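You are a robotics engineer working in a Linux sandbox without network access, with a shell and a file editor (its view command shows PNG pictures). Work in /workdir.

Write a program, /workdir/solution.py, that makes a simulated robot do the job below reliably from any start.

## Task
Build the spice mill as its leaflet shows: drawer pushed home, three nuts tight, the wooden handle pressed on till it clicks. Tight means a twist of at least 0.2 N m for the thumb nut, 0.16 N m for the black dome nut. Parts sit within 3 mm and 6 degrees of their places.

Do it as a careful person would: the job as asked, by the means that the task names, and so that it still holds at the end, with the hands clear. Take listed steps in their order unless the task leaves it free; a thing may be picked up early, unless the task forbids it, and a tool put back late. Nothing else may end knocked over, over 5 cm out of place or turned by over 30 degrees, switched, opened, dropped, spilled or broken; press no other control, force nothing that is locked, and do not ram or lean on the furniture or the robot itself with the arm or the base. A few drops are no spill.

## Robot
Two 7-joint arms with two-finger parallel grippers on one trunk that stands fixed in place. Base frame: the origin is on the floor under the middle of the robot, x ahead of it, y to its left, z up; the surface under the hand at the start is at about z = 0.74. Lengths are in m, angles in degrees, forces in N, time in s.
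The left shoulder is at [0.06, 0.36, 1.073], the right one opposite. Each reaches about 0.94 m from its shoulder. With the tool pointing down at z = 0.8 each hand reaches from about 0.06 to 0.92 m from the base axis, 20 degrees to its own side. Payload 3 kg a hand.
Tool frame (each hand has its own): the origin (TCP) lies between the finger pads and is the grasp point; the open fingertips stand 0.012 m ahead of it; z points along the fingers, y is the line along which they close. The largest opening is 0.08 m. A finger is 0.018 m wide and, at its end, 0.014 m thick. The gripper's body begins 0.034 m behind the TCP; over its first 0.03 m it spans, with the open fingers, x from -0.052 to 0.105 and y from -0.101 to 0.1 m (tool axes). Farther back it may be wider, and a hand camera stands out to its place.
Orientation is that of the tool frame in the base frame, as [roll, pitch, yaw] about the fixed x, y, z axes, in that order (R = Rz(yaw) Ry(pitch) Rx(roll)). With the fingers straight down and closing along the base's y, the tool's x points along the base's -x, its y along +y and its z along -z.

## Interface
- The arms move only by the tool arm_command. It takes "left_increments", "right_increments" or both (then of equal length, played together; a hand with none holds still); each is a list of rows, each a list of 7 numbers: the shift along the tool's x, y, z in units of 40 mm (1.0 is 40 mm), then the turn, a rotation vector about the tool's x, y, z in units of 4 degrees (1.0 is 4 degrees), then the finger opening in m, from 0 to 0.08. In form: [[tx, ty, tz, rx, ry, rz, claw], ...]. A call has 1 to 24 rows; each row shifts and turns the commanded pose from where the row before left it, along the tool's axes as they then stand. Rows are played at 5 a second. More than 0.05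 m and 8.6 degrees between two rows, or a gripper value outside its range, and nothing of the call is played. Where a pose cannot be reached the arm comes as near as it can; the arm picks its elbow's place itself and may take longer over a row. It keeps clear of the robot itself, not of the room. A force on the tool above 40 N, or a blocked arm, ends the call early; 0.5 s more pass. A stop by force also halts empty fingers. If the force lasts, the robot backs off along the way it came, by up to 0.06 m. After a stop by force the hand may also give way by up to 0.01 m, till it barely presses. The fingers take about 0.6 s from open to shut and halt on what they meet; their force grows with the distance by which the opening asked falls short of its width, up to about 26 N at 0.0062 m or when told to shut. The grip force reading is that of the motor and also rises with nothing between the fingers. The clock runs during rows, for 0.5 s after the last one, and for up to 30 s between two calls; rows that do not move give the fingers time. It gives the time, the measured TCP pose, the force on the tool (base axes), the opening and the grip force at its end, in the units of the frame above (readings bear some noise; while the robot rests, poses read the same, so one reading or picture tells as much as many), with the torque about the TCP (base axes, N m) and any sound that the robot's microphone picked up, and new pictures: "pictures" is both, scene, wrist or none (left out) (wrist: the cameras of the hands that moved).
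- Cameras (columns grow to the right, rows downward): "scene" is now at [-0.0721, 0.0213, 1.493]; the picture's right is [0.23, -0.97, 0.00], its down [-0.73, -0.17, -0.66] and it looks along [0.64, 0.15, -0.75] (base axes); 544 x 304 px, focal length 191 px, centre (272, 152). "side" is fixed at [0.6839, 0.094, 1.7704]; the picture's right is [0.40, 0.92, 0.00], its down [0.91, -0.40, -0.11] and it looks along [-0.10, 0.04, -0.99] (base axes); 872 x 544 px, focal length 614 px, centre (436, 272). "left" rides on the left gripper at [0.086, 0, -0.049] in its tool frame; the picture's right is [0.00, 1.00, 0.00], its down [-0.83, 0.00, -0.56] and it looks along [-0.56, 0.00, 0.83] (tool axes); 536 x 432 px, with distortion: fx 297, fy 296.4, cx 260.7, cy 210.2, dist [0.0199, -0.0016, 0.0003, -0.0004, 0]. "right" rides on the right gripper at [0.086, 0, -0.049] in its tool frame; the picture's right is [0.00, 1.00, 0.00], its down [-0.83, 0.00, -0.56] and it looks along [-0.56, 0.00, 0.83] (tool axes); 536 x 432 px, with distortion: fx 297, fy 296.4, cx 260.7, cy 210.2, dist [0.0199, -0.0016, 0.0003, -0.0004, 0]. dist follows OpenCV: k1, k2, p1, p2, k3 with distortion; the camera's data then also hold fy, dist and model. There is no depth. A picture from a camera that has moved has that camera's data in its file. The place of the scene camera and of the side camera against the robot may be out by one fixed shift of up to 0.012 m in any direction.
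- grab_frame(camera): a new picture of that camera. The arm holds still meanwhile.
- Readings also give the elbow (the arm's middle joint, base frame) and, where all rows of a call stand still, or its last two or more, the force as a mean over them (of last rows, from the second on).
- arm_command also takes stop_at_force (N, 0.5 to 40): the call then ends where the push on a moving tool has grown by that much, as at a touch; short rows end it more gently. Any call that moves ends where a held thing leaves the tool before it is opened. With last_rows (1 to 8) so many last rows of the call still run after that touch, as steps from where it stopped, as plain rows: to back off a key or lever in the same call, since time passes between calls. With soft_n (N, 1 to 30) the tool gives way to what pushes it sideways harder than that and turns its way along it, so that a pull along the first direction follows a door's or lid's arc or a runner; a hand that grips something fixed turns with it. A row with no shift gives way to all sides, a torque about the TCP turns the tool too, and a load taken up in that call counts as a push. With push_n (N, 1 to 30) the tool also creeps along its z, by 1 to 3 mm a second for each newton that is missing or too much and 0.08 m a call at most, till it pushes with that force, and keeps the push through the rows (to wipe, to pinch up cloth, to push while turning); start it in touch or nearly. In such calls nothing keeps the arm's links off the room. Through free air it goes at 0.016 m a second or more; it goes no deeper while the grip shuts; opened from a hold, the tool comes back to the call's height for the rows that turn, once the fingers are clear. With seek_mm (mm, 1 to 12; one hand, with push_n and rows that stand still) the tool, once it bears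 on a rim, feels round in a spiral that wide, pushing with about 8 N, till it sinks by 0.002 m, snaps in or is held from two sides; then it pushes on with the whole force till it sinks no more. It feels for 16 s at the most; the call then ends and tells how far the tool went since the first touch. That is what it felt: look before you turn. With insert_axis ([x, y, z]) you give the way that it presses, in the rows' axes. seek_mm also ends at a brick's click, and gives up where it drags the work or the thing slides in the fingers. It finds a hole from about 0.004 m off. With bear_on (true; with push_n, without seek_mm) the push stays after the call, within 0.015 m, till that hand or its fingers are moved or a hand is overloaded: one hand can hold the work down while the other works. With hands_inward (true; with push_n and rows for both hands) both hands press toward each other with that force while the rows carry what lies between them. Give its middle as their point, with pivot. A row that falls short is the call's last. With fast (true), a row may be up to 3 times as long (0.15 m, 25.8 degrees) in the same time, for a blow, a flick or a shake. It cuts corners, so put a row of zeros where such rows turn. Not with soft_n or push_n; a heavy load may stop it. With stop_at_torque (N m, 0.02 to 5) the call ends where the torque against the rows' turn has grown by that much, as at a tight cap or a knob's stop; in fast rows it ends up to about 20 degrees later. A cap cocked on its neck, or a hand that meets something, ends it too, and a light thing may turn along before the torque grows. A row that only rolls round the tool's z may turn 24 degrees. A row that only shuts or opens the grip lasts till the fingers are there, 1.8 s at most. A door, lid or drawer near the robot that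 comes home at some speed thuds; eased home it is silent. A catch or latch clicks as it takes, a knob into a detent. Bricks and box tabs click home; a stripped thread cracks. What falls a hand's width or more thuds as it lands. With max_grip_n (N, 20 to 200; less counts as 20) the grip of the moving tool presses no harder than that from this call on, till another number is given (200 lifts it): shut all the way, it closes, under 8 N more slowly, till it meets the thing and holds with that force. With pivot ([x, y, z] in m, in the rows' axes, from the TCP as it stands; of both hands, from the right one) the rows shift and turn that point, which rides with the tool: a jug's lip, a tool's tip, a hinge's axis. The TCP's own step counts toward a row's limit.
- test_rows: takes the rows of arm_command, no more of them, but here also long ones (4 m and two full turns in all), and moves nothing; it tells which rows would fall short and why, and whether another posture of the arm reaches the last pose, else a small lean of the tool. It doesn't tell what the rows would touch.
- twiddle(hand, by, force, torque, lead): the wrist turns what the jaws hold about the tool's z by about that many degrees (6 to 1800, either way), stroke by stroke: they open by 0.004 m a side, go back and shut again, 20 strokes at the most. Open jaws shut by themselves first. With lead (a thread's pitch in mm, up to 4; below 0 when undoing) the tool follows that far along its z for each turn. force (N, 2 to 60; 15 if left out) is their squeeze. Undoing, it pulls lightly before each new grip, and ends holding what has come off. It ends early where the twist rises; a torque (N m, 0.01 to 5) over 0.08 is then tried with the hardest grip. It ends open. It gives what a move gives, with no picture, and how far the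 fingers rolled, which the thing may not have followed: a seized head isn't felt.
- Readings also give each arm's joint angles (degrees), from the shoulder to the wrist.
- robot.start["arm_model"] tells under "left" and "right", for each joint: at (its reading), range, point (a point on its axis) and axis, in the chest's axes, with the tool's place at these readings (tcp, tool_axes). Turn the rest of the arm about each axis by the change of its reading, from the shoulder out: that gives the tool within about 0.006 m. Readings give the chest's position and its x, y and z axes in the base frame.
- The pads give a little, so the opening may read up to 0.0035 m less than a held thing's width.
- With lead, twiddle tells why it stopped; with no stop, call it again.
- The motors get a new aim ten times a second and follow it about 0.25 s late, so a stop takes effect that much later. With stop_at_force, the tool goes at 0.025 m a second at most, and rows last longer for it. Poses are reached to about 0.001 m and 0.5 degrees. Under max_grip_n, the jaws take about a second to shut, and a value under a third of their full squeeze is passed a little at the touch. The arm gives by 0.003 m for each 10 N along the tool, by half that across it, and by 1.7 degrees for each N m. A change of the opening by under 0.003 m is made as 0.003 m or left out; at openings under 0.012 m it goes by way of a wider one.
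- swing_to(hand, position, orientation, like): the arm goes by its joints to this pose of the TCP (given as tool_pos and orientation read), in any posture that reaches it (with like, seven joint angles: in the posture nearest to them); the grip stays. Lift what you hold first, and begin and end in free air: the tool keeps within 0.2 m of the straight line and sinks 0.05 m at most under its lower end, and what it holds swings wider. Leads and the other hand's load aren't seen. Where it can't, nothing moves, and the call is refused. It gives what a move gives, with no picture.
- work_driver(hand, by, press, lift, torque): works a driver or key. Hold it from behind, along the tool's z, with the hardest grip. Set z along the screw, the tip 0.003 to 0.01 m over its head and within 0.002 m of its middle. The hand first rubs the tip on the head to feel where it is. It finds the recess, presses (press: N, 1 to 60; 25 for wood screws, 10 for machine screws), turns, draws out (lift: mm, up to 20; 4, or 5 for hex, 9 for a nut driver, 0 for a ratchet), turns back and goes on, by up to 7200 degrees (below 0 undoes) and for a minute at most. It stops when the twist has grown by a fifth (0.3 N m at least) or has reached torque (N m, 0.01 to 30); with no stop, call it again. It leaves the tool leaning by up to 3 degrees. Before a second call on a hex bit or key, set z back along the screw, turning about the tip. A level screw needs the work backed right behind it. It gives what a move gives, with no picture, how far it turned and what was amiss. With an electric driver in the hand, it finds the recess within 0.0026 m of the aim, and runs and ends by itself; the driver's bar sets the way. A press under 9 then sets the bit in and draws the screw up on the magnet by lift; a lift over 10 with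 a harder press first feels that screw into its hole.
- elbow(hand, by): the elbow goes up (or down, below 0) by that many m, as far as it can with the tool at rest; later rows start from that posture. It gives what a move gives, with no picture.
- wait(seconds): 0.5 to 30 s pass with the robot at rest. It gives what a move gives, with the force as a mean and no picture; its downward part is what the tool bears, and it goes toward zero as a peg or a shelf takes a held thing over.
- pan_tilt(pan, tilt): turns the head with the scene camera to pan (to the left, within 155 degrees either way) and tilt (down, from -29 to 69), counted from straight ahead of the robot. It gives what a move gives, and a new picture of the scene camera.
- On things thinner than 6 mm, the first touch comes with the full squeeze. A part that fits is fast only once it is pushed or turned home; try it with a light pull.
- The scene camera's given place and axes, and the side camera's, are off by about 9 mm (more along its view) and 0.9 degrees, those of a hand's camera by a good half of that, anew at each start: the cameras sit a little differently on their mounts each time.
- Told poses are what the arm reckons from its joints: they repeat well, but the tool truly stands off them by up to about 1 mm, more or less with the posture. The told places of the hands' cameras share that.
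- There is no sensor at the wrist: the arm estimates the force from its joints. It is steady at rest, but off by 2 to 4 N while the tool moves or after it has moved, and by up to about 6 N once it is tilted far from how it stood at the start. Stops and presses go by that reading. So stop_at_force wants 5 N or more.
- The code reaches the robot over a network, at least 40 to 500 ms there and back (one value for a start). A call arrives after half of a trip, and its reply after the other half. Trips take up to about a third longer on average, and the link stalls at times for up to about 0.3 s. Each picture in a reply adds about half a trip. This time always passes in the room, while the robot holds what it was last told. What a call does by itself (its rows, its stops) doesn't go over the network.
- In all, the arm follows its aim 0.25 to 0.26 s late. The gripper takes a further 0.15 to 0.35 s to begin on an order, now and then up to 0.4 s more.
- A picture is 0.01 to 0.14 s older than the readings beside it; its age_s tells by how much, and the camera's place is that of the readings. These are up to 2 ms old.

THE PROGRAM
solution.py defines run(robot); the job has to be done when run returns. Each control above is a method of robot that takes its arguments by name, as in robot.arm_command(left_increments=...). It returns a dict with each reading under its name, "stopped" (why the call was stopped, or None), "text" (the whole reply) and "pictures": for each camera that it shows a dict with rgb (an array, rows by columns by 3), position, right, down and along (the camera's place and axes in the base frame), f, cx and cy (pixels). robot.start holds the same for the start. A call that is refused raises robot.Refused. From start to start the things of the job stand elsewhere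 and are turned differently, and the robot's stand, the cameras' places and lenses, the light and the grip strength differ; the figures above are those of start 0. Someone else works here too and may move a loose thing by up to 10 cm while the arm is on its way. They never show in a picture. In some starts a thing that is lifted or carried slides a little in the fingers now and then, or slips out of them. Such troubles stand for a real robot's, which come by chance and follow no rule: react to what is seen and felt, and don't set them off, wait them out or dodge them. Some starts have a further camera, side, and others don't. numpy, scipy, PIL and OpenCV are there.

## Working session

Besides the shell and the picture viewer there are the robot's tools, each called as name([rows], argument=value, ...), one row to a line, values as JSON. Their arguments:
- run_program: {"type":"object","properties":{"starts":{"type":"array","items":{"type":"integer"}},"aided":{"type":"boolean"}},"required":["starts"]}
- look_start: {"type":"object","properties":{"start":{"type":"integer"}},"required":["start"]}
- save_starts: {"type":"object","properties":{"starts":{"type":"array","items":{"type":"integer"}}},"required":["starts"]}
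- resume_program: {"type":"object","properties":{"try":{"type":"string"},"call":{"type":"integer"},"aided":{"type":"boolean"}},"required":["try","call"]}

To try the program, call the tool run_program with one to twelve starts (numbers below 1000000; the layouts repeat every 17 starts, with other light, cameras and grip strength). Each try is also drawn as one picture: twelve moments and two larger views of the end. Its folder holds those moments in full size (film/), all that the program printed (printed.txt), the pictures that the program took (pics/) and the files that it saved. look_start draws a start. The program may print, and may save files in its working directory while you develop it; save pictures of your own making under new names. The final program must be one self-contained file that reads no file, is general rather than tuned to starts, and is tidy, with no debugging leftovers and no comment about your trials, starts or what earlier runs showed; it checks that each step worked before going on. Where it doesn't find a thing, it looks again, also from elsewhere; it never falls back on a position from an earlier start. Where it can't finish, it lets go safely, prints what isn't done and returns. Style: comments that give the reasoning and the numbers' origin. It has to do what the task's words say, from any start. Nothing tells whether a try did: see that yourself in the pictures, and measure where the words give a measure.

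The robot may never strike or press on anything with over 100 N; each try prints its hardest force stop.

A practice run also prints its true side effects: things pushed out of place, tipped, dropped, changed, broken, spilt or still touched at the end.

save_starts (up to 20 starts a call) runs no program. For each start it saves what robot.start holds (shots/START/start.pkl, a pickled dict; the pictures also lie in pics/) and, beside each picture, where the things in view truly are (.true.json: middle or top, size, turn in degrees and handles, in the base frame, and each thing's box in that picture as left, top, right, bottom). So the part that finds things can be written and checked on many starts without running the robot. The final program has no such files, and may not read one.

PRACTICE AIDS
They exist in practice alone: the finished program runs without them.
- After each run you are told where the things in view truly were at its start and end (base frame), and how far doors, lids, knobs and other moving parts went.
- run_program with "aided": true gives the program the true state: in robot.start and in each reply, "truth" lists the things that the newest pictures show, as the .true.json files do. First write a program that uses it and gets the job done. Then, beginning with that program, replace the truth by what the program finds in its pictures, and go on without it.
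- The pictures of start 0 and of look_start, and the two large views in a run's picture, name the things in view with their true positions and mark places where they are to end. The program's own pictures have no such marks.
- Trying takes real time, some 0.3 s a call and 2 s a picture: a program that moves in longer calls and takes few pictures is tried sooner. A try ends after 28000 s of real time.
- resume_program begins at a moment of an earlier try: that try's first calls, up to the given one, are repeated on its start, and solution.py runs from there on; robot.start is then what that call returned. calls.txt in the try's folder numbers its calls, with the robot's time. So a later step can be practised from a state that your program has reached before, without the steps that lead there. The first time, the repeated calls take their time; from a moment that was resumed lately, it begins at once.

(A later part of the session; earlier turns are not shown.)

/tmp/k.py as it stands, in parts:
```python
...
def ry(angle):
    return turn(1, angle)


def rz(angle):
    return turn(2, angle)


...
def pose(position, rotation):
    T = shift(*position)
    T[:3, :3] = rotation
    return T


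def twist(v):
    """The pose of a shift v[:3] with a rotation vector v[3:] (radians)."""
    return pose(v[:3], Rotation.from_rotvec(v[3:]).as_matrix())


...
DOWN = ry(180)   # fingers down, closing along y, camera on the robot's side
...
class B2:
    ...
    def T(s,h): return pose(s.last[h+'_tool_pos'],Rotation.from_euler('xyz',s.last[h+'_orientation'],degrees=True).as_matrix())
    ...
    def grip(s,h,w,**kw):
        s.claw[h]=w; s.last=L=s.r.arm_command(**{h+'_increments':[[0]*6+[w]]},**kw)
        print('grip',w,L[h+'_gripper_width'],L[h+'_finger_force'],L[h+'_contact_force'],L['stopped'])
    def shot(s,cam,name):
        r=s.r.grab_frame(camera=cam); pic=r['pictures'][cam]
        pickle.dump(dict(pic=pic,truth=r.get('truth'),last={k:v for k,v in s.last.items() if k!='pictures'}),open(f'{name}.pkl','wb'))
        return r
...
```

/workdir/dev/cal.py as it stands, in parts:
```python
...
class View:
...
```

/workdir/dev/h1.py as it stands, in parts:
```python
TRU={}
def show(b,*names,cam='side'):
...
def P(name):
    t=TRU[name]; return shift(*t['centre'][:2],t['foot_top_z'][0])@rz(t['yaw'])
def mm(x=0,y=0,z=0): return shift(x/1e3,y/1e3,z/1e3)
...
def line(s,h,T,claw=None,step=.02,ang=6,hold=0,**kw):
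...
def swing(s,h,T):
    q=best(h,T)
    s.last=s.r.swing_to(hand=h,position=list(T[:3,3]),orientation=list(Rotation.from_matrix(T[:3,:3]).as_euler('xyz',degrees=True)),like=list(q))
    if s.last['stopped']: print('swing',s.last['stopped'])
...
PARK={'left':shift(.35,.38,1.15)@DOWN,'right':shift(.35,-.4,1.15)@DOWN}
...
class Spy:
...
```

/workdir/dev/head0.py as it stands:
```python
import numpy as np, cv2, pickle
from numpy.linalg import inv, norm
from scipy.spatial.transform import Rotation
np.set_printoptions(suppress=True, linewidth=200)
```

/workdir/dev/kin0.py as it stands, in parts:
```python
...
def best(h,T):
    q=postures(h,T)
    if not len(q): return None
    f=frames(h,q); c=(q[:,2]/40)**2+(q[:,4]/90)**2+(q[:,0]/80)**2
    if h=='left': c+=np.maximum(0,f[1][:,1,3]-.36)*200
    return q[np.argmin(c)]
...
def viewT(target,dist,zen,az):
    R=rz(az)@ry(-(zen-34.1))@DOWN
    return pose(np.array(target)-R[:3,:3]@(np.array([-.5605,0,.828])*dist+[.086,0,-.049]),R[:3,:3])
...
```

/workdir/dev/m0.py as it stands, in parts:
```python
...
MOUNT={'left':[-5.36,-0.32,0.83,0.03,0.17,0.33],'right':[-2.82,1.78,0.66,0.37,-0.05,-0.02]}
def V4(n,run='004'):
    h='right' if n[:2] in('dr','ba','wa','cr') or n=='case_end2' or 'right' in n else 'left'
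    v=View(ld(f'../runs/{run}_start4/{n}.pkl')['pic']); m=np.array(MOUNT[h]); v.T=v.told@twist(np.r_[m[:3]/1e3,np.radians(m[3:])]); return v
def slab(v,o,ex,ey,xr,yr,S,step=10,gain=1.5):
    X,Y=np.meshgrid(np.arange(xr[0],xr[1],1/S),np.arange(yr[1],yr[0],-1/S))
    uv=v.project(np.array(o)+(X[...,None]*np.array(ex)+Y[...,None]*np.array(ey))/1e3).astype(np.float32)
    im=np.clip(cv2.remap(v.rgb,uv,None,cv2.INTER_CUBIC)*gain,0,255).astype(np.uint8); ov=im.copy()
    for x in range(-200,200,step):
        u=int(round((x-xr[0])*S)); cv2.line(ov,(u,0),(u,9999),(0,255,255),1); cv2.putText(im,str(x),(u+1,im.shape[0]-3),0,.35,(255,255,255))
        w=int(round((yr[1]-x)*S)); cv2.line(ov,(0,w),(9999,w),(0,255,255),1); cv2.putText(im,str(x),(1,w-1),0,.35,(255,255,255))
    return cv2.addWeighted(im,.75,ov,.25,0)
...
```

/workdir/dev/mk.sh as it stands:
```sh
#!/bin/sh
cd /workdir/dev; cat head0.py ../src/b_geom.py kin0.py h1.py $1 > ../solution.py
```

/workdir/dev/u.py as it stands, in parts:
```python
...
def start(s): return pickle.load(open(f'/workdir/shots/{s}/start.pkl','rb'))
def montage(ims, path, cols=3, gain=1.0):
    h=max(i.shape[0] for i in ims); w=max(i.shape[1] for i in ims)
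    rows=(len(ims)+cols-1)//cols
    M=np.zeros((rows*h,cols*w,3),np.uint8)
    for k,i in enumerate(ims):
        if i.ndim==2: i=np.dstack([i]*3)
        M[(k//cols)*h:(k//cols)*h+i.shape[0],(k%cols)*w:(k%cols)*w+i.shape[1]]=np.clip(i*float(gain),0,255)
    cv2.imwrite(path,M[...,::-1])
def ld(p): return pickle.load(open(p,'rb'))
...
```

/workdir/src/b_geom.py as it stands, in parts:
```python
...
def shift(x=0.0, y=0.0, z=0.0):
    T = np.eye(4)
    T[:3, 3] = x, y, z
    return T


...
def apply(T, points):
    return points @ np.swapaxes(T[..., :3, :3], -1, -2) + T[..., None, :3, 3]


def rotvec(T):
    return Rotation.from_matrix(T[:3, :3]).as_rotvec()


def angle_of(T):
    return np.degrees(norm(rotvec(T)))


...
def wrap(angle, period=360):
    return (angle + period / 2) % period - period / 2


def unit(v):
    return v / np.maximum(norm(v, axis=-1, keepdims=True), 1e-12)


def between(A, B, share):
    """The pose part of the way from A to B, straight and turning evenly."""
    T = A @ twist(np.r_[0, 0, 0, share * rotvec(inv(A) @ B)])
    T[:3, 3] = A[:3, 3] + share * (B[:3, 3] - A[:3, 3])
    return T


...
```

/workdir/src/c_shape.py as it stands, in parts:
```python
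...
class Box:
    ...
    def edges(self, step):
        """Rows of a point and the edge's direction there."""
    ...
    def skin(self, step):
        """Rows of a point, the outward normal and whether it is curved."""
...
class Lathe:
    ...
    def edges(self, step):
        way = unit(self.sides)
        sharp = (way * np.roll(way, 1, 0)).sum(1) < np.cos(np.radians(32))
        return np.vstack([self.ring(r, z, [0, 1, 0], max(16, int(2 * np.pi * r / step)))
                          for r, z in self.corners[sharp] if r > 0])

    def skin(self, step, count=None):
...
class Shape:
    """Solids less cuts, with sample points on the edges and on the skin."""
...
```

resume_program(try="016_start4", call=291, aided=true)

```text
start 4: the program ran to its end; ended at 928 s after 36 calls; force stops 1, the hardest at 44 N; side effects: ml knob is still touched; picture: runs/018_start4/film.png
truly, at the start (base frame, m): mill case middle [0.484, 0.02, 0.802], turned -120.0 degrees; mill drawer middle [0.44, -0.174, 0.758], turned -59.0 degrees; grinding ring middle [0.623, 0.046, 0.751], turned -143.0 degrees; mill spindle middle [0.445, 0.212, 0.792], turned -26.0 degrees; copper hopper middle [0.569, 0.223, 0.76], turned -116.0 degrees; bridge bar middle [0.616, -0.161, 0.758], turned -81.0 degrees; nylon washer middle [0.725, -0.115, 0.756], turned -81.0 degrees; steel collar middle [0.724, 0.455, 0.748], turned -14.0 degrees; red crank middle [0.784, -0.188, 0.751], turned -120.0 degrees; thumb nut middle [0.642, 0.329, 0.747], turned -89.0 degrees; thumb nut middle [0.75, 0.015, 0.747], turned -37.0 degrees; black dome nut middle [0.67, 0.402, 0.751], turned -59.0 degrees; wooden crank handle middle [0.702, 0.098, 0.753], turned 118.0 degrees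; spindle holder middle [0.505, 0.35, 0.749], turned -90.0 degrees; brass post middle [0.5, -0.319, 0.787], turned -90.0 degrees; mill parts rest middle [0.67, -0.153, 0.747], turned -81.0 degrees
truly, at the end (base frame, m): mill case middle [0.49, 0.03, 0.802], turned -120.0 degrees; mill drawer middle [0.475, 0.003, 0.77], turned -119.0 degrees; grinding ring middle [0.489, 0.029, 0.807], turned -119.0 degrees; mill spindle middle [0.489, 0.029, 0.857], turned -33.0 degrees; copper hopper middle [0.489, 0.029, 0.824], turned -55.0 degrees; bridge bar middle [0.49, 0.03, 0.849], turned -120.0 degrees; nylon washer middle [0.489, 0.029, 0.855], turned -120.0 degrees; steel collar middle [0.489, 0.029, 0.865], turned -115.0 degrees; red crank middle [0.468, -0.005, 0.898], turned -122.0 degrees; thumb nut middle [0.642, 0.329, 0.747], turned -89.0 degrees; thumb nut middle [0.458, -0.025, 0.86], turned -19.0 degrees; black dome nut middle [0.489, 0.028, 0.908], turned -142.0 degrees; wooden crank handle middle [0.444, -0.042, 0.909], turned -113.0 degrees; mill parts rest middle [0.67, -0.153, 0.747], turned -81.0 degrees; brass post middle [0.5, -0.319, 0.787], turned -90.0 degrees; brass post middle [0.5, -0.363, 0.787], turned -90.0 degrees
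91] -113.0 4 in case [ 82.3  -4.5 151. ]
   TRUE wooden crank handle [0.445, -0.039, 0.891] -114.0 4 in case [ 82.3  -4.5 151. ]
line [ 0.9 -0.9 19.6] [-3.2, -3.1, 5.6] [-0.25, 0.08, -0.02] 0.0 | stopped in row 8 (right hand): the force on the tool passed its limit at 44 N (the readings are from after the stop); the commanded pose is now the measured one
   TRUE red crank [0.47, -0.002, 0.882] -123.0 4 in case [ 37.7  -1.3 142. ]
   TRUE wooden crank handle [0.446, -0.039, 0.891] -114.0 4 in case [ 81.8  -3.6 151. ]
grip 0.045 0.045 0.1 [-2.3, 0.7, -0.4] None
grip 0 0.0266 42.0 [-1.1, 0.3, 0.1] None
line [-0.1 -0.3 -0.9] [-0.7, 1.7, -1.7] [-0.22, 0.03, -0.05] 0.0266 | 
   TRUE red crank [0.468, -0.004, 0.884] -123.0 2 in case [ 40.4  -2.1 144. ]
   TRUE wooden crank handle [0.444, -0.041, 0.895] -114.0 2 in case [ 84.5  -4.3 155. ]
line [0.2 0.1 0.1] [-1.0, 0.7, -2.5] [-0.12, 0.03, -0.04] 0.0266 | 
   TRUE red crank [0.468, -0.004, 0.885] -123.0 1 in case [ 40.4  -2.1 145. ]
   TRUE wooden crank handle [0.444, -0.041, 0.897] -114.0 1 in case [ 84.5  -4.3 157. ]
line [-0.1  0.   0.2] [-0.7, 0.2, -2.2] [-0.21, 0.04, -0.13] 0.0266 | 
   TRUE red crank [0.468, -0.004, 0.887] -123.0 1 in case [ 40.4  -2.1 147. ]
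   TRUE wooden crank handle [0.444, -0.041, 0.899] -113.0 1 in case [ 84.5  -4.3 159. ]
line [-0.1 -0.2  0. ] [-1.2, -0.7, -1.5] [-0.27, -0.06, -0.2] 0.0266 | 
   TRUE red crank [0.468, -0.004, 0.889] -123.0 1 in case [ 40.4  -2.1 149. ]
   TRUE wooden crank handle [0.444, -0.041, 0.901] -113.0 1 in case [ 84.5  -4.3 161. ]
line [0.1 0.2 0. ] [-1.1, -0.2, -1.2] [-0.17, -0.06, -0.22] 0.0266 | 
   TRUE red crank [0.468, -0.004, 0.892] -122.0 1 in case [ 40.4  -2.1 152. ]
   TRUE wooden crank handle [0.444, -0.041, 0.903] -113.0 1 in case [ 84.5  -4.3 163. ]
line [ 0.  -0.2  0.4] [-2.3, -0.1, -2.1] [-0.13, -0.12, -0.28] 0.0266 | 
   TRUE red crank [0.468, -0.005, 0.894] -122.0 1 in case [ 41.3  -1.6 154. ]
   TRUE wooden crank handle [0.444, -0.041, 0.905] -113.0 1 in case [ 84.5  -4.3 165. ]
line [ 0.  -0.1 -0.1] [-1.6, 0.0, -1.9] [-0.17, -0.05, -0.22] 0.0266 | 
   TRUE red crank [0.468, -0.005, 0.896] -122.0 1 in case [ 41.3  -1.6 156. ]
   TRUE wooden crank handle [0.444, -0.041, 0.907] -113.0 1 in case [ 84.5  -4.3 167. ]
line [0.1 0.1 0. ] [-2.1, 0.0, -2.1] [-0.12, -0.09, -0.2] 0.0266 | 
   TRUE red crank [0.468, -0.005, 0.898] -122.0 1 in case [ 41.3  -1.6 158. ]
   TRUE wooden crank handle [0.444, -0.042, 0.909] -113.0 1 in case [ 85.4  -3.8 169. ]
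```

```bash
cd /workdir/dev; cut -c1-170 ../runs/018_start4/printed.txt | head -32
```

```text
NEWKEY 2 arm_command left_mean force [1.08, 0.93, -0.44]
NEWKEY 2 arm_command right_mean force [-1.56, -0.6, -1.39]
NEWKEY 2 arm_command right joints allow a turn about the tool's z of [50.0, -280.0]
still [0.4449, -0.0407, 0.9222] [-5.0, -2.9, 21.1] [0.02, -0.13, -0.23] 0.0 None | 
   TRUE red crank [0.469, -0.002, 0.882] -123.0 4 in case [ 37.7  -1.3 142. ]
   TRUE wooden crank handle [0.446, -0.039, 0.892] -113.0 1 in case [ 81.3  -2.7 152. ]
   TRUE wooden crank handle [0.445, -0.039, 0.893] -113.0 2 in case [ 81.8  -3.6 153. ]
still [0.4447, -0.04, 0.922] [-4.2, -4.3, 24.4] [-0.02, 0.14, -0.13] 0.0 None | 
   TRUE red crank [0.469, -0.002, 0.882] -123.0 4 in case [ 37.7  -1.3 142. ]
   TRUE wooden crank handle [0.445, -0.039, 0.891] -114.0 1 in case [ 81.8  -3.6 151. ]
NEWKEY 9 arm_command heard snap
SOUND 9 arm_command heard: snap
   TRUE wooden crank handle [0.444, -0.04, 0.891] -113.0 4 in case [ 83.1  -4.  151. ]
still [0.4441, -0.0407, 0.9215] [-5.4, -4.1, 29.7] [0.06, -0.12, -0.07] 0.0 None | 
   TRUE red crank [0.469, -0.002, 0.882] -123.0 4 in case [ 38.2  -2.2 142. ]
   TRUE wooden crank handle [0.445, -0.039, 0.891] -113.0 4 in case [ 82.3  -4.5 151. ]
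   TRUE wooden crank handle [0.445, -0.039, 0.891] -114.0 4 in case [ 82.3  -4.5 151. ]
line [ 0.9 -0.9 19.6] [-3.2, -3.1, 5.6] [-0.25, 0.08, -0.02] 0.0 | stopped in row 8 (right hand): the force on the tool passed its limit at 44 N (the readings are from af
   TRUE red crank [0.47, -0.002, 0.882] -123.0 4 in case [ 37.7  -1.3 142. ]
   TRUE wooden crank handle [0.446, -0.039, 0.891] -114.0 4 in case [ 81.8  -3.6 151. ]
grip 0.045 0.045 0.1 [-2.3, 0.7, -0.4] None
grip 0 0.0266 42.0 [-1.1, 0.3, 0.1] None
line [-0.1 -0.3 -0.9] [-0.7, 1.7, -1.7] [-0.22, 0.03, -0.05] 0.0266 | 
   TRUE red crank [0.468, -0.004, 0.884] -123.0 2 in case [ 40.4  -2.1 144. ]
   TRUE wooden crank handle [0.444, -0.041, 0.895] -114.0 2 in case [ 84.5  -4.3 155. ]
line [0.2 0.1 0.1] [-1.0, 0.7, -2.5] [-0.12, 0.03, -0.04] 0.0266 | 
   TRUE red crank [0.468, -0.004, 0.885] -123.0 1 in case [ 40.4  -2.1 145. ]
   TRUE wooden crank handle [0.444, -0.041, 0.897] -114.0 1 in case [ 84.5  -4.3 157. ]
line [-0.1  0.   0.2] [-0.7, 0.2, -2.2] [-0.21, 0.04, -0.13] 0.0266 | 
   TRUE red crank [0.468, -0.004, 0.887] -123.0 1 in case [ 40.4  -2.1 147. ]
   TRUE wooden crank handle [0.444, -0.041, 0.899] -113.0 1 in case [ 84.5  -4.3 159. ]
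line [-0.1 -0.2  0. ] [-1.2, -0.7, -1.5] [-0.27, -0.06, -0.2] 0.0266 | 
```

```bash
cd /workdir/dev
cat > t15.py <<'EOF'
def run(robot):
    robot=Spy(robot); b=B2(robot); h='right'
    for t in robot.start['truth']: TRU[t['name']]=t
    b.swing('left',PARK['left']); C=P('mill case')
    G=C@rz(140)@mm(z=69)@DOWN
    b.swing(h,mm(z=100)@G); b.grip(h,0); b.line(h,mm(z=15)@G); b.line(h,mm(z=-3)@G,step=.002,stop_at_force=6); b.line(h,mm(z=.7)@b.T(h),hold=1); b.grip(h,.08); b.shot(h,'in0')
    G=b.T(h)
    for z in (4,10,30):
        b.line(h,mm(z=z)@G,step=.003,hold=3,pictures='none'); show(b,'mill case')
    b.shot(h,'in1')
    b.line(h,mm(-60,40,30)@G@rz(-60),step=.01,ang=5,hold=2,pictures='none'); show(b,'mill case')
    b.line(h,mm(-60,40,-2)@G@rz(-60),step=.003,hold=2,stop_at_force=20); show(b,'mill case')
    b.grip(h,0); b.line(h,mm(z=80)@b.T(h)); show(b,'mill case')
EOF
./mk.sh t15.py
```

```text
(no output)
```

run_program(starts=[4], aided=true)

```text
start 4: the program ran to its end; ended at 51 s after 22 calls; force stops 1, the hardest at 40 N; side effects: none; picture: runs/019_start4/film.png
truly, at the start (base frame, m): mill case middle [0.484, 0.02, 0.802], turned -120.0 degrees; mill drawer middle [0.44, -0.174, 0.758], turned -59.0 degrees; grinding ring middle [0.623, 0.046, 0.751], turned -143.0 degrees; mill spindle middle [0.445, 0.212, 0.792], turned -26.0 degrees; copper hopper middle [0.569, 0.223, 0.76], turned -116.0 degrees; bridge bar middle [0.616, -0.161, 0.758], turned -81.0 degrees; nylon washer middle [0.725, -0.115, 0.756], turned -81.0 degrees; steel collar middle [0.724, 0.455, 0.748], turned -14.0 degrees; red crank middle [0.784, -0.188, 0.751], turned -120.0 degrees; thumb nut middle [0.642, 0.329, 0.747], turned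 -89.0 degrees; thumb nut middle [0.75, 0.015, 0.747], turned -37.0 degrees; black dome nut middle [0.67, 0.402, 0.751], turned -59.0 degrees; wooden crank handle middle [0.702, 0.098, 0.753], turned 118.0 degrees; spindle holder middle [0.505, 0.35, 0.749], turned -90.0 degrees; brass post middle [0.5, -0.319, 0.787], turned -90.0 degrees; mill parts rest middle [0.67, -0.153, 0.747], turned -81.0 degrees
truly, at the end (base frame, m): mill case middle [0.424, 0.06, 0.802], turned -58.0 degrees; mill drawer middle [0.44, -0.174, 0.758], turned -59.0 degrees; grinding ring middle [0.623, 0.046, 0.751], turned -143.0 degrees; mill spindle middle [0.445, 0.212, 0.792], turned -26.0 degrees; copper hopper middle [0.569, 0.223, 0.76], turned -116.0 degrees; bridge bar middle [0.616, -0.161, 0.758], turned -81.0 degrees; nylon washer middle [0.725, -0.115, 0.756], turned -81.0 degrees; steel collar middle [0.724, 0.455, 0.748], turned -14.0 degrees; red crank middle [0.784, -0.188, 0.751], turned -120.0 degrees; thumb nut middle [0.642, 0.329, 0.747], turned -89.0 degrees; thumb nut middle [0.75, 0.015, 0.747], turned -37.0 degrees; black dome nut middle [0.67, 0.402, 0.751], turned -59.0 degrees; wooden crank handle middle [0.702, 0.098, 0.753], turned 118.0 degrees; spindle holder middle [0.505, 0.35, 0.749], turned -90.0 degrees; mill parts rest middle [0.67, -0.153, 0.747], turned -81.0 degrees; brass post middle [0.5, -0.319, 0.787], turned -90.0 degrees
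NEWKEY 3 arm_command left_mean force [0.08, -0.49, -0.56]
NEWKEY 3 arm_command right_mean force [-1.67, 0.74, 1.38]
NEWKEY 3 arm_command right joints allow a turn about the tool's z of [100.0, -270.0]
grip 0 0.0 32.3 [-1.7, 0.8, 1.4] None
NEWKEY 5 arm_command stops so far 1, the hardest at 40 N
line [0.2 0.  2.6] [-1.1, 0.8, 1.2] [-0.05, -0.14, -0.18] 0.0099 | stopped in row 9 (right hand): the force on the tool passed its limit at 40 N (the readings are from after the stop); the commanded pose is now the measured one
grip 0.08 0.0149 0.2 [-1.2, 1.0, 0.2] None
NEWKEY 8 grab_frame taken 
line [-0.5 -0.2 -3.9] [-0.9, 0.6, -12.1] [-0.14, -0.17, -0.16] 0.0149 | 
   TRUE mill case [0.483, 0.02, 0.803] -118.0 0 in case [ 0.  0. 63.]
line [ 0.5  0.1 -0.7] [-2.5, 0.0, -16.5] [-0.2, -0.05, 0.01] 0.0149 | 
   TRUE mill case [0.484, 0.02, 0.812] -118.0 0 in case [-0.  0. 63.]
line [-0.5  0.2  0.1] [-2.7, 0.6, -16.9] [-0.35, -0.11, -0.06] 0.0149 | 
   TRUE mill case [0.483, 0.02, 0.832] -119.0 0 in case [ 0.  0. 63.]
line [ 0.3 -0.5 -0.4] [-1.4, -0.6, -17.9] [-0.32, -0.1, -0.27] 0.0149 | 
   TRUE mill case [0.424, 0.059, 0.833] -58.0 0 in case [ 0.  0. 64.]
line [0.5 0.3 2.1] [-3.4, -1.0, -9.2] [0.03, -0.3, -0.06] 0.015 | 
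   TRUE mill case [0.424, 0.06, 0.803] -58.0 0 in case [ 0.  0. 63.]
grip 0 0.0 32.2 [-1.7, 0.3, 0.8] None
   TRUE mill case [0.424, 0.06, 0.802] -58.0 0 in case [ 0.  0. 62.]
```

```bash
cd /workdir/dev; python -c "
from u import *
import cv2
a=ld(f'../runs/019_start4/in0.pkl')['pic']['rgb'][::-1,::-1]; b=ld(f'../runs/004_start4/case_top.pkl')['pic']['rgb'][::-1,::-1]
montage([cv2.resize(a[0:200,168:368],None,fx=3,fy=3,interpolation=cv2.INTER_CUBIC),cv2.resize(b[120:320,168:368],None,fx=3,fy=3,interpolation=cv2.INTER_CUBIC)],'../pics/a.png',2,2)"; head -8 ../runs/019_start4/calls.txt
```

```text
1 2.1 s swing_to
2 3.9 s swing_to
3 6.1 s arm_command
4 8.2 s arm_command
5 11.1 s arm_command
6 12.4 s arm_command
7 19.2 s arm_command
8 19.6 s grab_frame
```

View /workdir/pics/a.png

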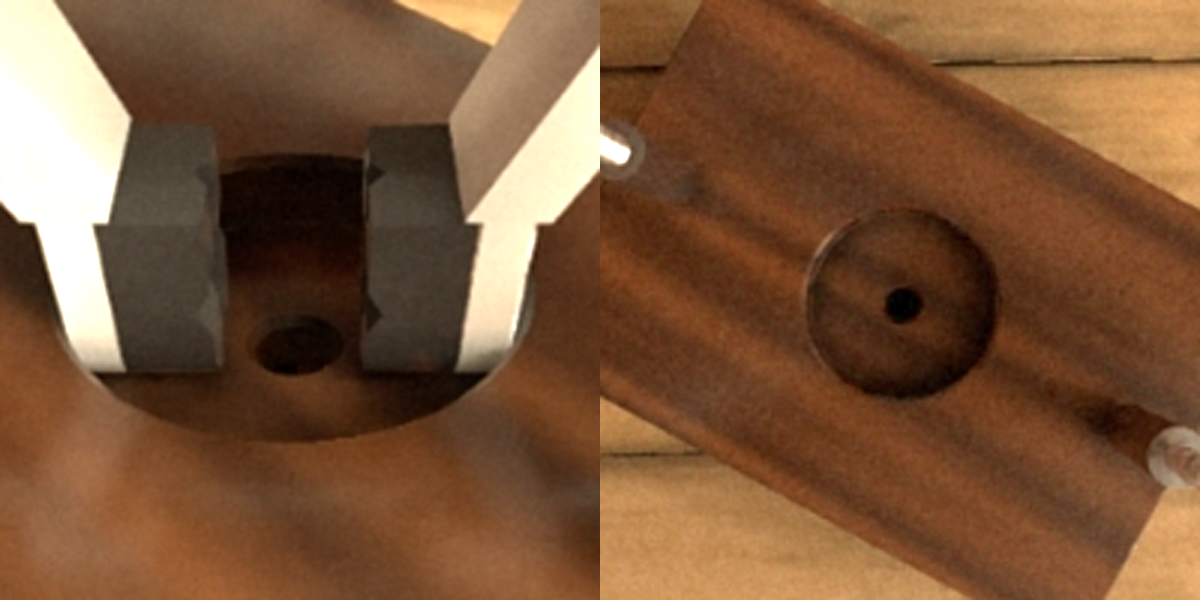

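```bash
cd /workdir/dev
ls ../runs/019_start4/pics | head -5; cat ../runs/019_start4/pics/*right.json | head -c 700; cat > m3.py <<'EOF'
from m0 import *
ims=[]
for run,n,h in (('019','in0','right'),('011','wa0','right')):
    d=ld(f'../runs/{run}_start4/{n}.pkl'); v=View(d['pic']); m=np.array(MOUNT[h]); v.T=v.told@twist(np.r_[m[:3]/1e3,np.radians(m[3:])]); L=d['last']
    T=pose(L[h+'_tool_pos'],Rotation.from_euler('xyz',L[h+'_orientation'],degrees=True).as_matrix()); print(L[h+'_gripper_width'])
    ims.append(slab(v,(T@[.009,0,0,1])[:3],T[:3,1],-T[:3,2],(-50,50),(-20,40),7,5,1.2))
ims.append(slab(V4('bar_top'),[.67,-.153,.754],rz(-81)[:3,0],rz(-81)[:3,1],(-60,60),(-90,90),3.6,10))
ims.append(slab(V4('cal_left0','005'),[.505,.35,.758],rz(-90)[:3,0],rz(-90)[:3,1],(-40,40),(-40,40),6,10))
montage(ims,'../pics/a.png',2)
EOF
python m3.py
```

```text
000_left.json
000_left.png
000_right.json
000_right.png
000_scene.json
{"position": [0.4275, -0.1109, 1.1326], "right": [0.0007, 1.0, 0.0008], "down": [0.8269, -0.001, 0.5623], "along": [0.5623, 0.0002, -0.8269], "f": 297.0, "cx": 260.7, "cy": 210.2, "fy": 296.4, "dist": [0.0199, -0.0016, 0.0003, -0.0004, 0], "model": "radial", "age_s": 0.036}{"position": [0.4025, -0.0099, 0.8578], "right": [-0.3381, 0.9412, -0.0013], "down": [0.7764, 0.2797, 0.5648], "along": [0.532, 0.1899, -0.8252], "f": 297.0, "cx": 260.7, "cy": 210.2, "fy": 296.4, "dist": [0.0199, -0.0016, 0.0003, -0.0004, 0], "model": "radial", "age_s": 0.037}{"position": [0.402, -0.01, 0.8875], "right": [-0.3372, 0.9414, 0.0012], "down": [0.7752, 0.2769, 0.5677], "along": [0.5342, 0.1924, -0.8232], "f": 0.0149
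0.0246
```

View /workdir/pics/a.png

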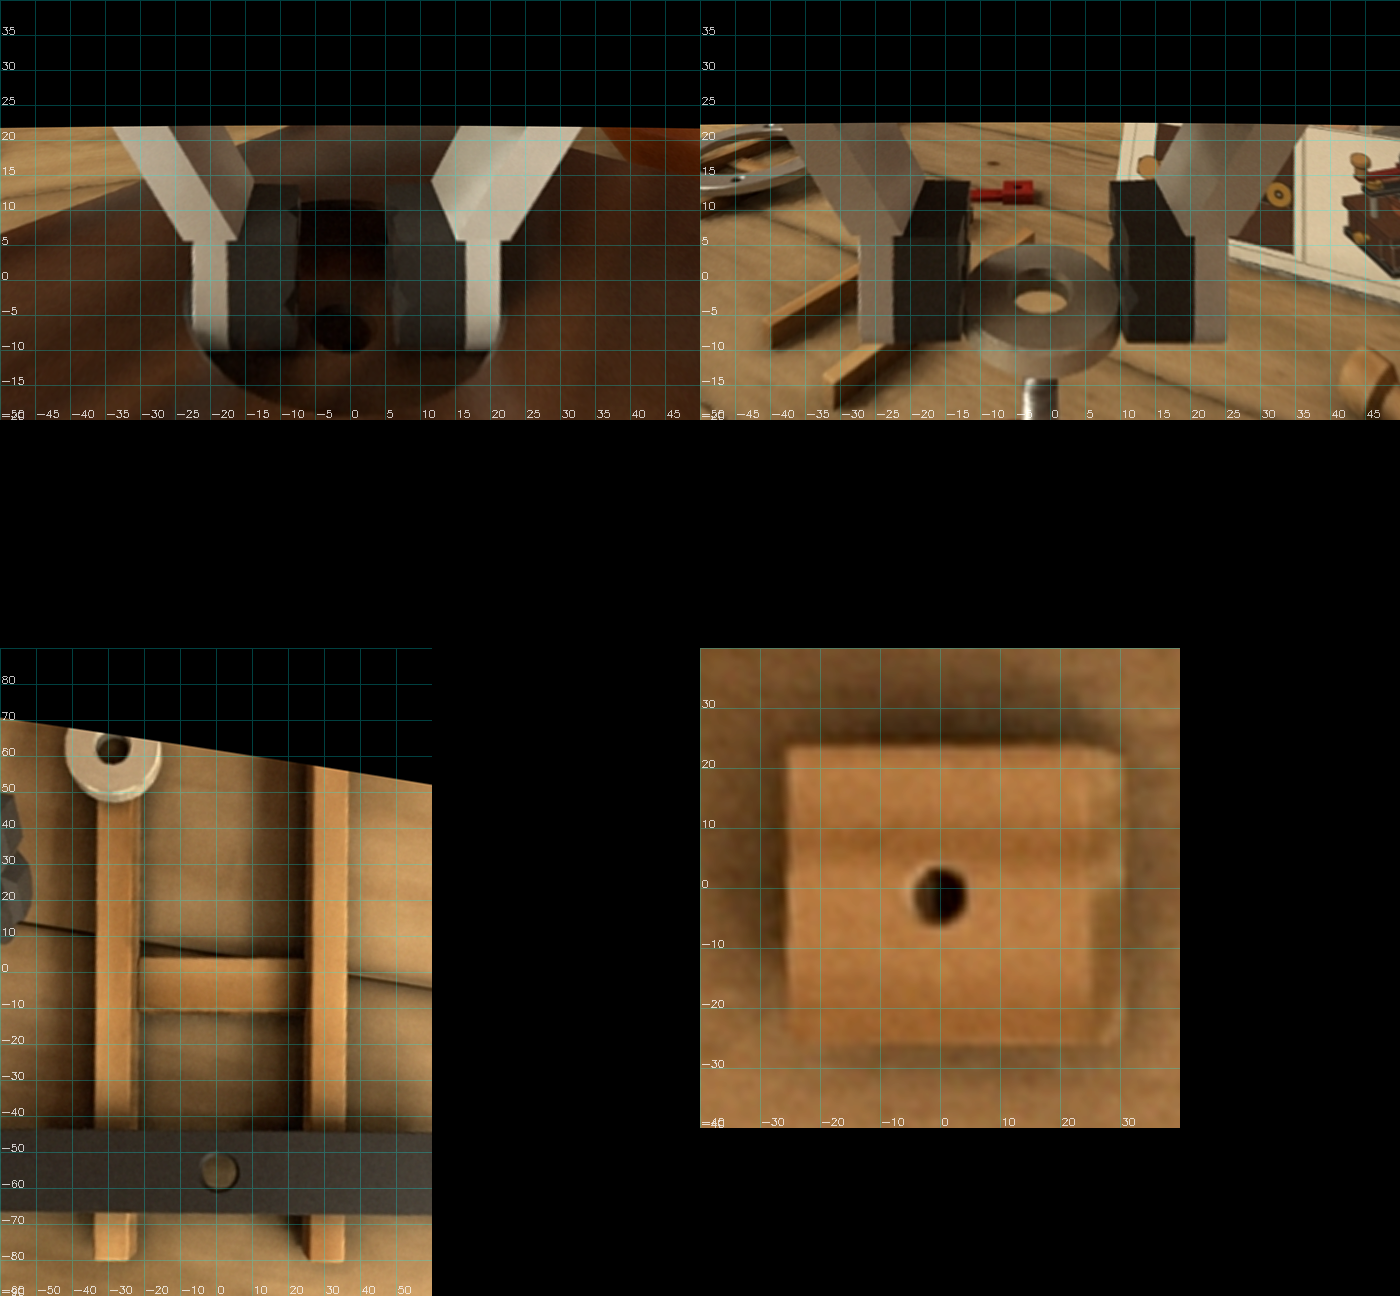

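```bash
cd /workdir/dev; cat head0.py ../src/b_geom.py kin0.py > /tmp/k.py; cat >> /tmp/k.py <<'EOF'
a=np.array([6.3,31.9,-12.6,118.8,19.3,14.5,-11.7]); s=np.array([7.4,36.3,-15.0,110.3,17.1,24.5,-7.3]); b=best('left',viewT((.724,.455,.748),.15,15,10))
print(np.round(b),np.round((s-a)/(b-a),2))
EOF
python /tmp/k.py
cat > ../src/a_head.py <<'EOF'
"""Builds the spice mill in the twelve steps of its leaflet.

The hand cameras survey the table, which calibrates them, shows the parts and
gives a map of all else that stands there.  Each part is then looked at from
close by, gripped, measured in the fingers, lowered onto the mill by feel and
looked at again.  A step that fails is begun anew from a fresh look.
"""
from functools import cached_property, lru_cache
from itertools import combinations, product

import cv2
import numpy as np
from numpy.linalg import inv, norm
from scipy.optimize import least_squares
from scipy.spatial.transform import Rotation

MM = 0.001
TABLE = 0.74   # as the task gives it; the survey measures it anew


class Trouble(Exception):
    """A step went otherwise than planned."""


EOF
cat > ../src/f_arm.py <<'EOF'
# ---------------------------------------------------------------------------
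# The arms.  Link lengths and joint ranges are those of robot.start["arm_model"].
# ---------------------------------------------------------------------------

UPPER_ARM = np.array([0.0825, 0, 0.316])
FOREARM = np.array([-0.0825, 0, 0.384])
WRIST, HAND = 0.088, 0.207
JOINT_RANGE = np.array([[-164, 164], [-99, 99], [-164, 164], [6, 174], [-164, 164], [-33, 179], [-209, 119]])

# Balls (x, y, z, radius in mm) that cover the links, by the frame they ride on.
BALLS = {
    0: [(0, 0, 130, 65), (0, 0, 210, 65)],
    1: [(-82, 0, -60, 65), (0, -55, 0, 62), (0, 55, 0, 62)],
    2: [(-82, 0, 90, 62), (-82, 0, 170, 62)],
    3: [(0, 55, -160, 48), (0, 85, -110, 35), (0, 90, -60, 38), (0, 80, 0, 55)],
    4: [(0, 0, 0, 58), (-88, 0, -25, 55), (-88, 0, 25, 52)],
    5: [(0, 0, -135, 50), (0, -58, -120, 36), (0, 58, -120, 36)],
}
BALL_RADII = np.array([b[3] for balls in BALLS.values() for b in balls]) * MM
COMPASS = unit(np.array([d for d in product((-1, 0, 1), repeat=3) if np.abs(d).sum() in (1, 3)]))

# The gripper, from the task's figures and the hand cameras' view of the fingers.
PALM = Shape([Box((-28, 28), (-102, 102), (-100, -34)), Box((-52, -28), (-22, 22), (-100, -55)),
              Box((28, 68), (-12, 12), (-62, -34)), Box((68, 107), (-18, 18), (-72, -32))], step=6)
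PALM_POINTS = np.vstack([PALM.skin[:, :3], PALM.edges[::2, :3]])
FINGER = [((-9, 9), (0, 14), (-6, 12)), ((-10, 10), (7, 21), (-15, -6)),
          ((-10, 10), (12, 27), (-24, -15)), ((-10, 10), (18, 33), (-34, -24))]


@lru_cache(None)
def fingers(opening):
    """The shape of both fingers at an opening in whole mm."""
    return Shape([Box(x, sorted(side * (opening / 2 + np.array(y))), z)
                  for x, y, z in FINGER for side in (-1, 1)], step=5)


def finger_points(opening):
    return fingers(round(opening / MM)).edges[:, :3]


class Arm:
    def __init__(self, robot, side):
        self.robot, self.side, self.reading = robot, side, robot.start
        self.outward = 1 if side == "left" else -1
        # The left arm counts its odd joints the other way round.
        self.signs = np.where(np.arange(7) % 2, 1, -self.outward)
        self.shoulder = np.zeros(3)
        self.shoulder = self.tool[:3, 3] - self.frames(self.joints)[-1][:3, 3]
        self.claw = self.opening
        self.mount = np.eye(4)   # where the camera truly sits, against its told place
        self.table = TABLE       # the table's height as this arm reckons it

    @property
    def tool(self):
        rotation = Rotation.from_euler("xyz", self.reading[self.side + "_orientation"], degrees=True)
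        return pose(self.reading[self.side + "_tool_pos"], rotation.as_matrix())

    @property
    def joints(self):
        return np.array(self.reading[self.side + "_joint angles"])

    @property
    def opening(self):
        return self.reading[self.side + "_gripper_width"]

    def frames(self, joints):
        """Upper arm, elbow before and after its joint, wrist likewise, and tool."""
        q = joints * self.signs
        frames = [shift(*self.shoulder) @ rz(q[..., 0]) @ ry(q[..., 1])]
        frames.append(frames[-1] @ rz(q[..., 2]) @ shift(*UPPER_ARM))
        frames.append(frames[-1] @ ry(q[..., 3]))
        frames.append(frames[-1] @ shift(*FOREARM) @ rz(q[..., 4]))
        frames.append(frames[-1] @ ry(q[..., 5]))
        frames.append(frames[-1] @ shift(-WRIST) @ rz(q[..., 6]) @ shift(z=HAND))
        return frames

    def balls(self, joints):
        frames = self.frames(joints)
        return np.concatenate([apply(frames[k], np.array(b)[:, :3] * MM) for k, b in BALLS.items()], -2)

    def postures(self, tool):
        """All postures that reach a pose, in closed form for each angle of the last joint."""
        q7 = np.arange(*JOINT_RANGE[6], 2.0) * self.signs[6]
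        wrist = tool @ shift(z=-HAND) @ rz(-q7) @ shift(WRIST)
        reach = np.einsum("nji,nj->ni", wrist[:, :3, :3], wrist[:, :3, 3] - self.shoulder)
        a, b = norm(UPPER_ARM), norm(FOREARM)
        with np.errstate(invalid="ignore"):
            q4 = np.degrees(np.arccos(((reach ** 2).sum(1) - a * a - b * b) / (2 * a * b))
                            + np.arctan2(*UPPER_ARM[::2]) - np.arctan2(*FOREARM[::2]))
            along = (ry(-q4)[:, :3, :3] @ UPPER_ARM + FOREARM)[:, 2]
            half = np.degrees(np.arccos(along / np.hypot(reach[:, 0], reach[:, 2])))
        found = []
        for bend, flip in product((1, -1), repeat=2):
            q6 = np.degrees(np.arctan2(-reach[:, 0], reach[:, 2])) + bend * half
            x, y, _ = np.einsum("nij,nj->in", ry(q6)[:, :3, :3], reach)
            q5 = 180 - np.degrees(np.arctan2(y, x))
            R = wrist @ ry(-q6) @ rz(-q5) @ ry(-q4)
            q123 = np.degrees([np.arctan2(flip * R[:, 1, 2], flip * R[:, 0, 2]),
                               flip * np.arccos(np.clip(R[:, 2, 2], -1, 1)),
                               np.arctan2(flip * R[:, 2, 1], -flip * R[:, 2, 0])])
            found.append(np.c_[q123.T, q4, q5, q6, q7] * self.signs)
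        middle = JOINT_RANGE.mean(1)
        q = middle + wrap(np.vstack(found) - middle)
        # Rows need some play at each joint; at 26 degrees the elbow is straight.
        return q[(self.play(q) > 6).all(1) & (q[:, 3] > 42)]

    @staticmethod
    def play(joints):
        return np.minimum(joints - JOINT_RANGE[:, 0], JOINT_RANGE[:, 1] - joints)

    def strain(self, joints):
        """Small for an upright elbow that is well bent, and joints far from their ends."""
        ease = ((joints[..., [0, 2, 4]] / [90, 45, 140]) ** 2).sum(-1)
        cramp = (np.maximum(0, 1 - self.play(joints) / 25) ** 2).sum(-1)
        return ease + 2 * cramp + np.maximum(0, (70 - joints[..., 3]) / 20) ** 2

    def call(self, control, **arguments):
        self.reading = getattr(self.robot, control)(**arguments)
        return self.reading["stopped"]

    def swing(self, joints, tool):
        angles = Rotation.from_matrix(tool[:3, :3]).as_euler("xyz", degrees=True)
        try:
            stopped = self.call("swing_to", hand=self.side, position=tool[:3, 3].tolist(),
                                orientation=angles.tolist(), like=joints.tolist())
        except self.robot.Refused as refusal:
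            stopped = refusal
        if stopped:
            raise Trouble(f"the {self.side} arm's swing ended early: {stopped}")

    def rows(self, poses, **options):
        """Plays the steps from pose to pose; returns why they stopped, if they did."""
        steps = [inv(a) @ b for a, b in zip(poses, poses[1:])]
        rows = [[*(s[:3, 3] / 0.04).tolist(), *(np.degrees(rotvec(s)) / 4).tolist(), self.claw] for s in steps]
        for first in range(0, len(rows), 24):
            if self.call("arm_command", **{self.side + "_increments": rows[first:first + 24]}, **options):
                break
        return self.reading["stopped"]

    def line(self, goal, step=15 * MM, **options):
        start = self.tool
        count = 1 + int(max(norm(goal[:3, 3] - start[:3, 3]) / step, angle_of(inv(start) @ goal) / 5))
        return self.rows([between(start, goal, k / count) for k in range(count + 1)] + [goal], **options)

    def move(self, goal, step=15 * MM):
        """A straight move through free air."""
        if self.line(goal, step):
            raise Trouble(f"the {self.side} arm's move ended early: {self.reading['stopped']}")

    def feel(self, goal, step=2 * MM, force=6):
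        """A slow move that ends at a touch; returns how far short of the goal it ended."""
        stopped = self.line(goal, step, stop_at_force=force)
        if stopped and "held thing" in stopped:
            raise Trouble(f"the part left the {self.side} hand")
        return norm(goal[:3, 3] - self.tool[:3, 3])

    def grip(self, opening):
        self.claw = float(np.clip(opening, 0, 0.08))
        self.rows([np.eye(4)] * 2)
        return self.opening

    def look(self):
        return View(self.robot.grab_frame(camera=self.side)["pictures"][self.side], self)


EOF
cat > t16.py <<'EOF'
CAMERA = mm(86, 0, -49) @ ry(-34.1)
def view_pose(eye, lean, heading):
    return shift(*eye) @ rz(heading) @ ry(-lean) @ DOWN @ inv(CAMERA)
SURVEY=[(.34,.31,8,15),(.44,.31,12,25),(.54,.31,14,25),(.65,.31,22,15),(.63,.13,24,-45),(.55,.11,18,-90),(.46,.11,18,-125),(.42,.13,15,-60)]
def run(robot):
    arms=[Arm(robot,s) for s in('left','right')]
    def go(a,T):
        q=a.postures(T); q=q[np.argmin(a.strain(q)+((q-a.joints)**2).sum(1)/100**2)]; a.swing(q,T)
    park=lambda a: go(a,shift(.3,.36*a.outward,1.15)@DOWN)
    park(arms[1])
    for a in arms:
        for x,y,l,h in SURVEY:
            go(a,view_pose((x,y*a.outward,1.11),l,h*a.outward)); robot.grab_frame(camera=a.side)
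        park(a)
EOF
cat > /tmp/mm.py <<'EOF'
def mm(x=0.0, y=0.0, z=0.0):
    return shift(x * MM, y * MM, z * MM)
COLOURS={}
EOF
cat ../src/a_head.py ../src/b_geom.py /tmp/mm.py ../src/c_shape.py ../src/f_arm.py t16.py > ../solution.py
cat > /tmp/k.py <<'EOF'
exec(open('/workdir/solution.py').read()); import pickle
np.set_printoptions(suppress=True,linewidth=200)
class R: start=pickle.load(open('/workdir/shots/0/start.pkl','rb'))
for s in('left','right'):
    a=Arm(R,s); print(a.shoulder,len(PALM_POINTS),len(finger_points(.03))); q0=a.joints
    for x,y,l,h in SURVEY:
        T=view_pose((x,y*a.outward,1.11),l,h*a.outward); q=a.postures(T); q=q0=q[np.argmin(a.strain(q)+((q-q0)**2).sum(1)/100**2)]; B=a.balls(q)
        print(np.round(T[:3,3],2),np.round(q),round(np.abs(a.frames(q)[-1]-T).max(),5),round((B[:,1]+BALL_RADII).max(),2),np.round(apply(T,PALM_POINTS).max(0),2),round(apply(T,PALM_POINTS)[:,2].min(),3))
EOF
python /tmp/k.py
```

```text
[  7.  61. -26.  63.  22.  80.  -8.] [ 1.56  0.15  0.19  0.15 -0.7   0.15  1.19]
[0.06005891 0.36012648 1.07303281] 742 272
[0.39 0.32 1.03] [ -2. -19.   4. 143.   8.  81.  13.] 0.0 0.48 [0.49 0.44 1.14] 1.046
[0.5  0.34 1.03] [  3.  -5.  -4. 128.   9.  77.  21.] 0.0 0.5 [0.6  0.45 1.14] 1.053
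[0.6  0.34 1.03] [  5.  11.  -6. 107.   9.  80.  21.] 0.0 0.5 [0.7  0.45 1.14] 1.057
[0.72 0.33 1.04] [ 4. 29. -3. 79.  5. 83. 15.] 0.0 0.48 [0.8  0.44 1.15] 1.071
[0.68 0.08 1.05] [ 21.  33.   7.  73.  -7.  83. -17.] 0.0 0.4 [0.79 0.16 1.15] 1.075
[0.55 0.04 1.04] [ 32.  14.   5. 104. -15.  73. -47.] 0.0 0.41 [0.65 0.13 1.14] 1.064
[0.42 0.05 1.04] [ 34.  -9.  12. 134. -16.  59. -71.] 0.0 0.45 [0.51 0.14 1.14] 1.064
[0.45 0.07 1.04] [ 54.   2. -15. 119.  -7.  77. -19.] 0.0 0.42 [0.57 0.16 1.14] 1.059
[ 0.06012815 -0.36012891  1.07312211] 742 272
[ 0.39 -0.32  1.03] [  6. -19.  -4. 143.   7.  81.  15.] 0.0 -0.22 [ 0.49 -0.22  1.14] 1.046
[ 0.5  -0.34  1.03] [  3.  -5.  -4. 128.   9.  77.  21.] 0.0 -0.23 [ 0.59 -0.24  1.14] 1.053
[ 0.6  -0.34  1.03] [  5.  11.  -6. 107.   9.  80.  21.] 0.0 -0.23 [ 0.69 -0.24  1.14] 1.057
[ 0.72 -0.33  1.04] [ 4. 29. -3. 79.  5. 83. 15.] 0.0 -0.21 [ 0.8  -0.23  1.15] 1.071
[ 0.68 -0.08  1.05] [ 21.  33.   7.  73.  -7.  83. -17.] 0.0 0.03 [0.79 0.03 1.15] 1.075
[ 0.55 -0.04  1.04] [ 32.  13.   5. 104. -15.  73. -47.] 0.0 0.08 [0.65 0.04 1.14] 1.064
[ 0.42 -0.05  1.04] [ 34.  -9.  12. 134. -16.  59. -71.] 0.0 0.05 [0.51 0.05 1.14] 1.064
[ 0.45 -0.07  1.04] [ 54.   2. -15. 119.  -7.  77. -19.] 0.0 0.05 [0.57 0.03 1.14] 1.059
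```

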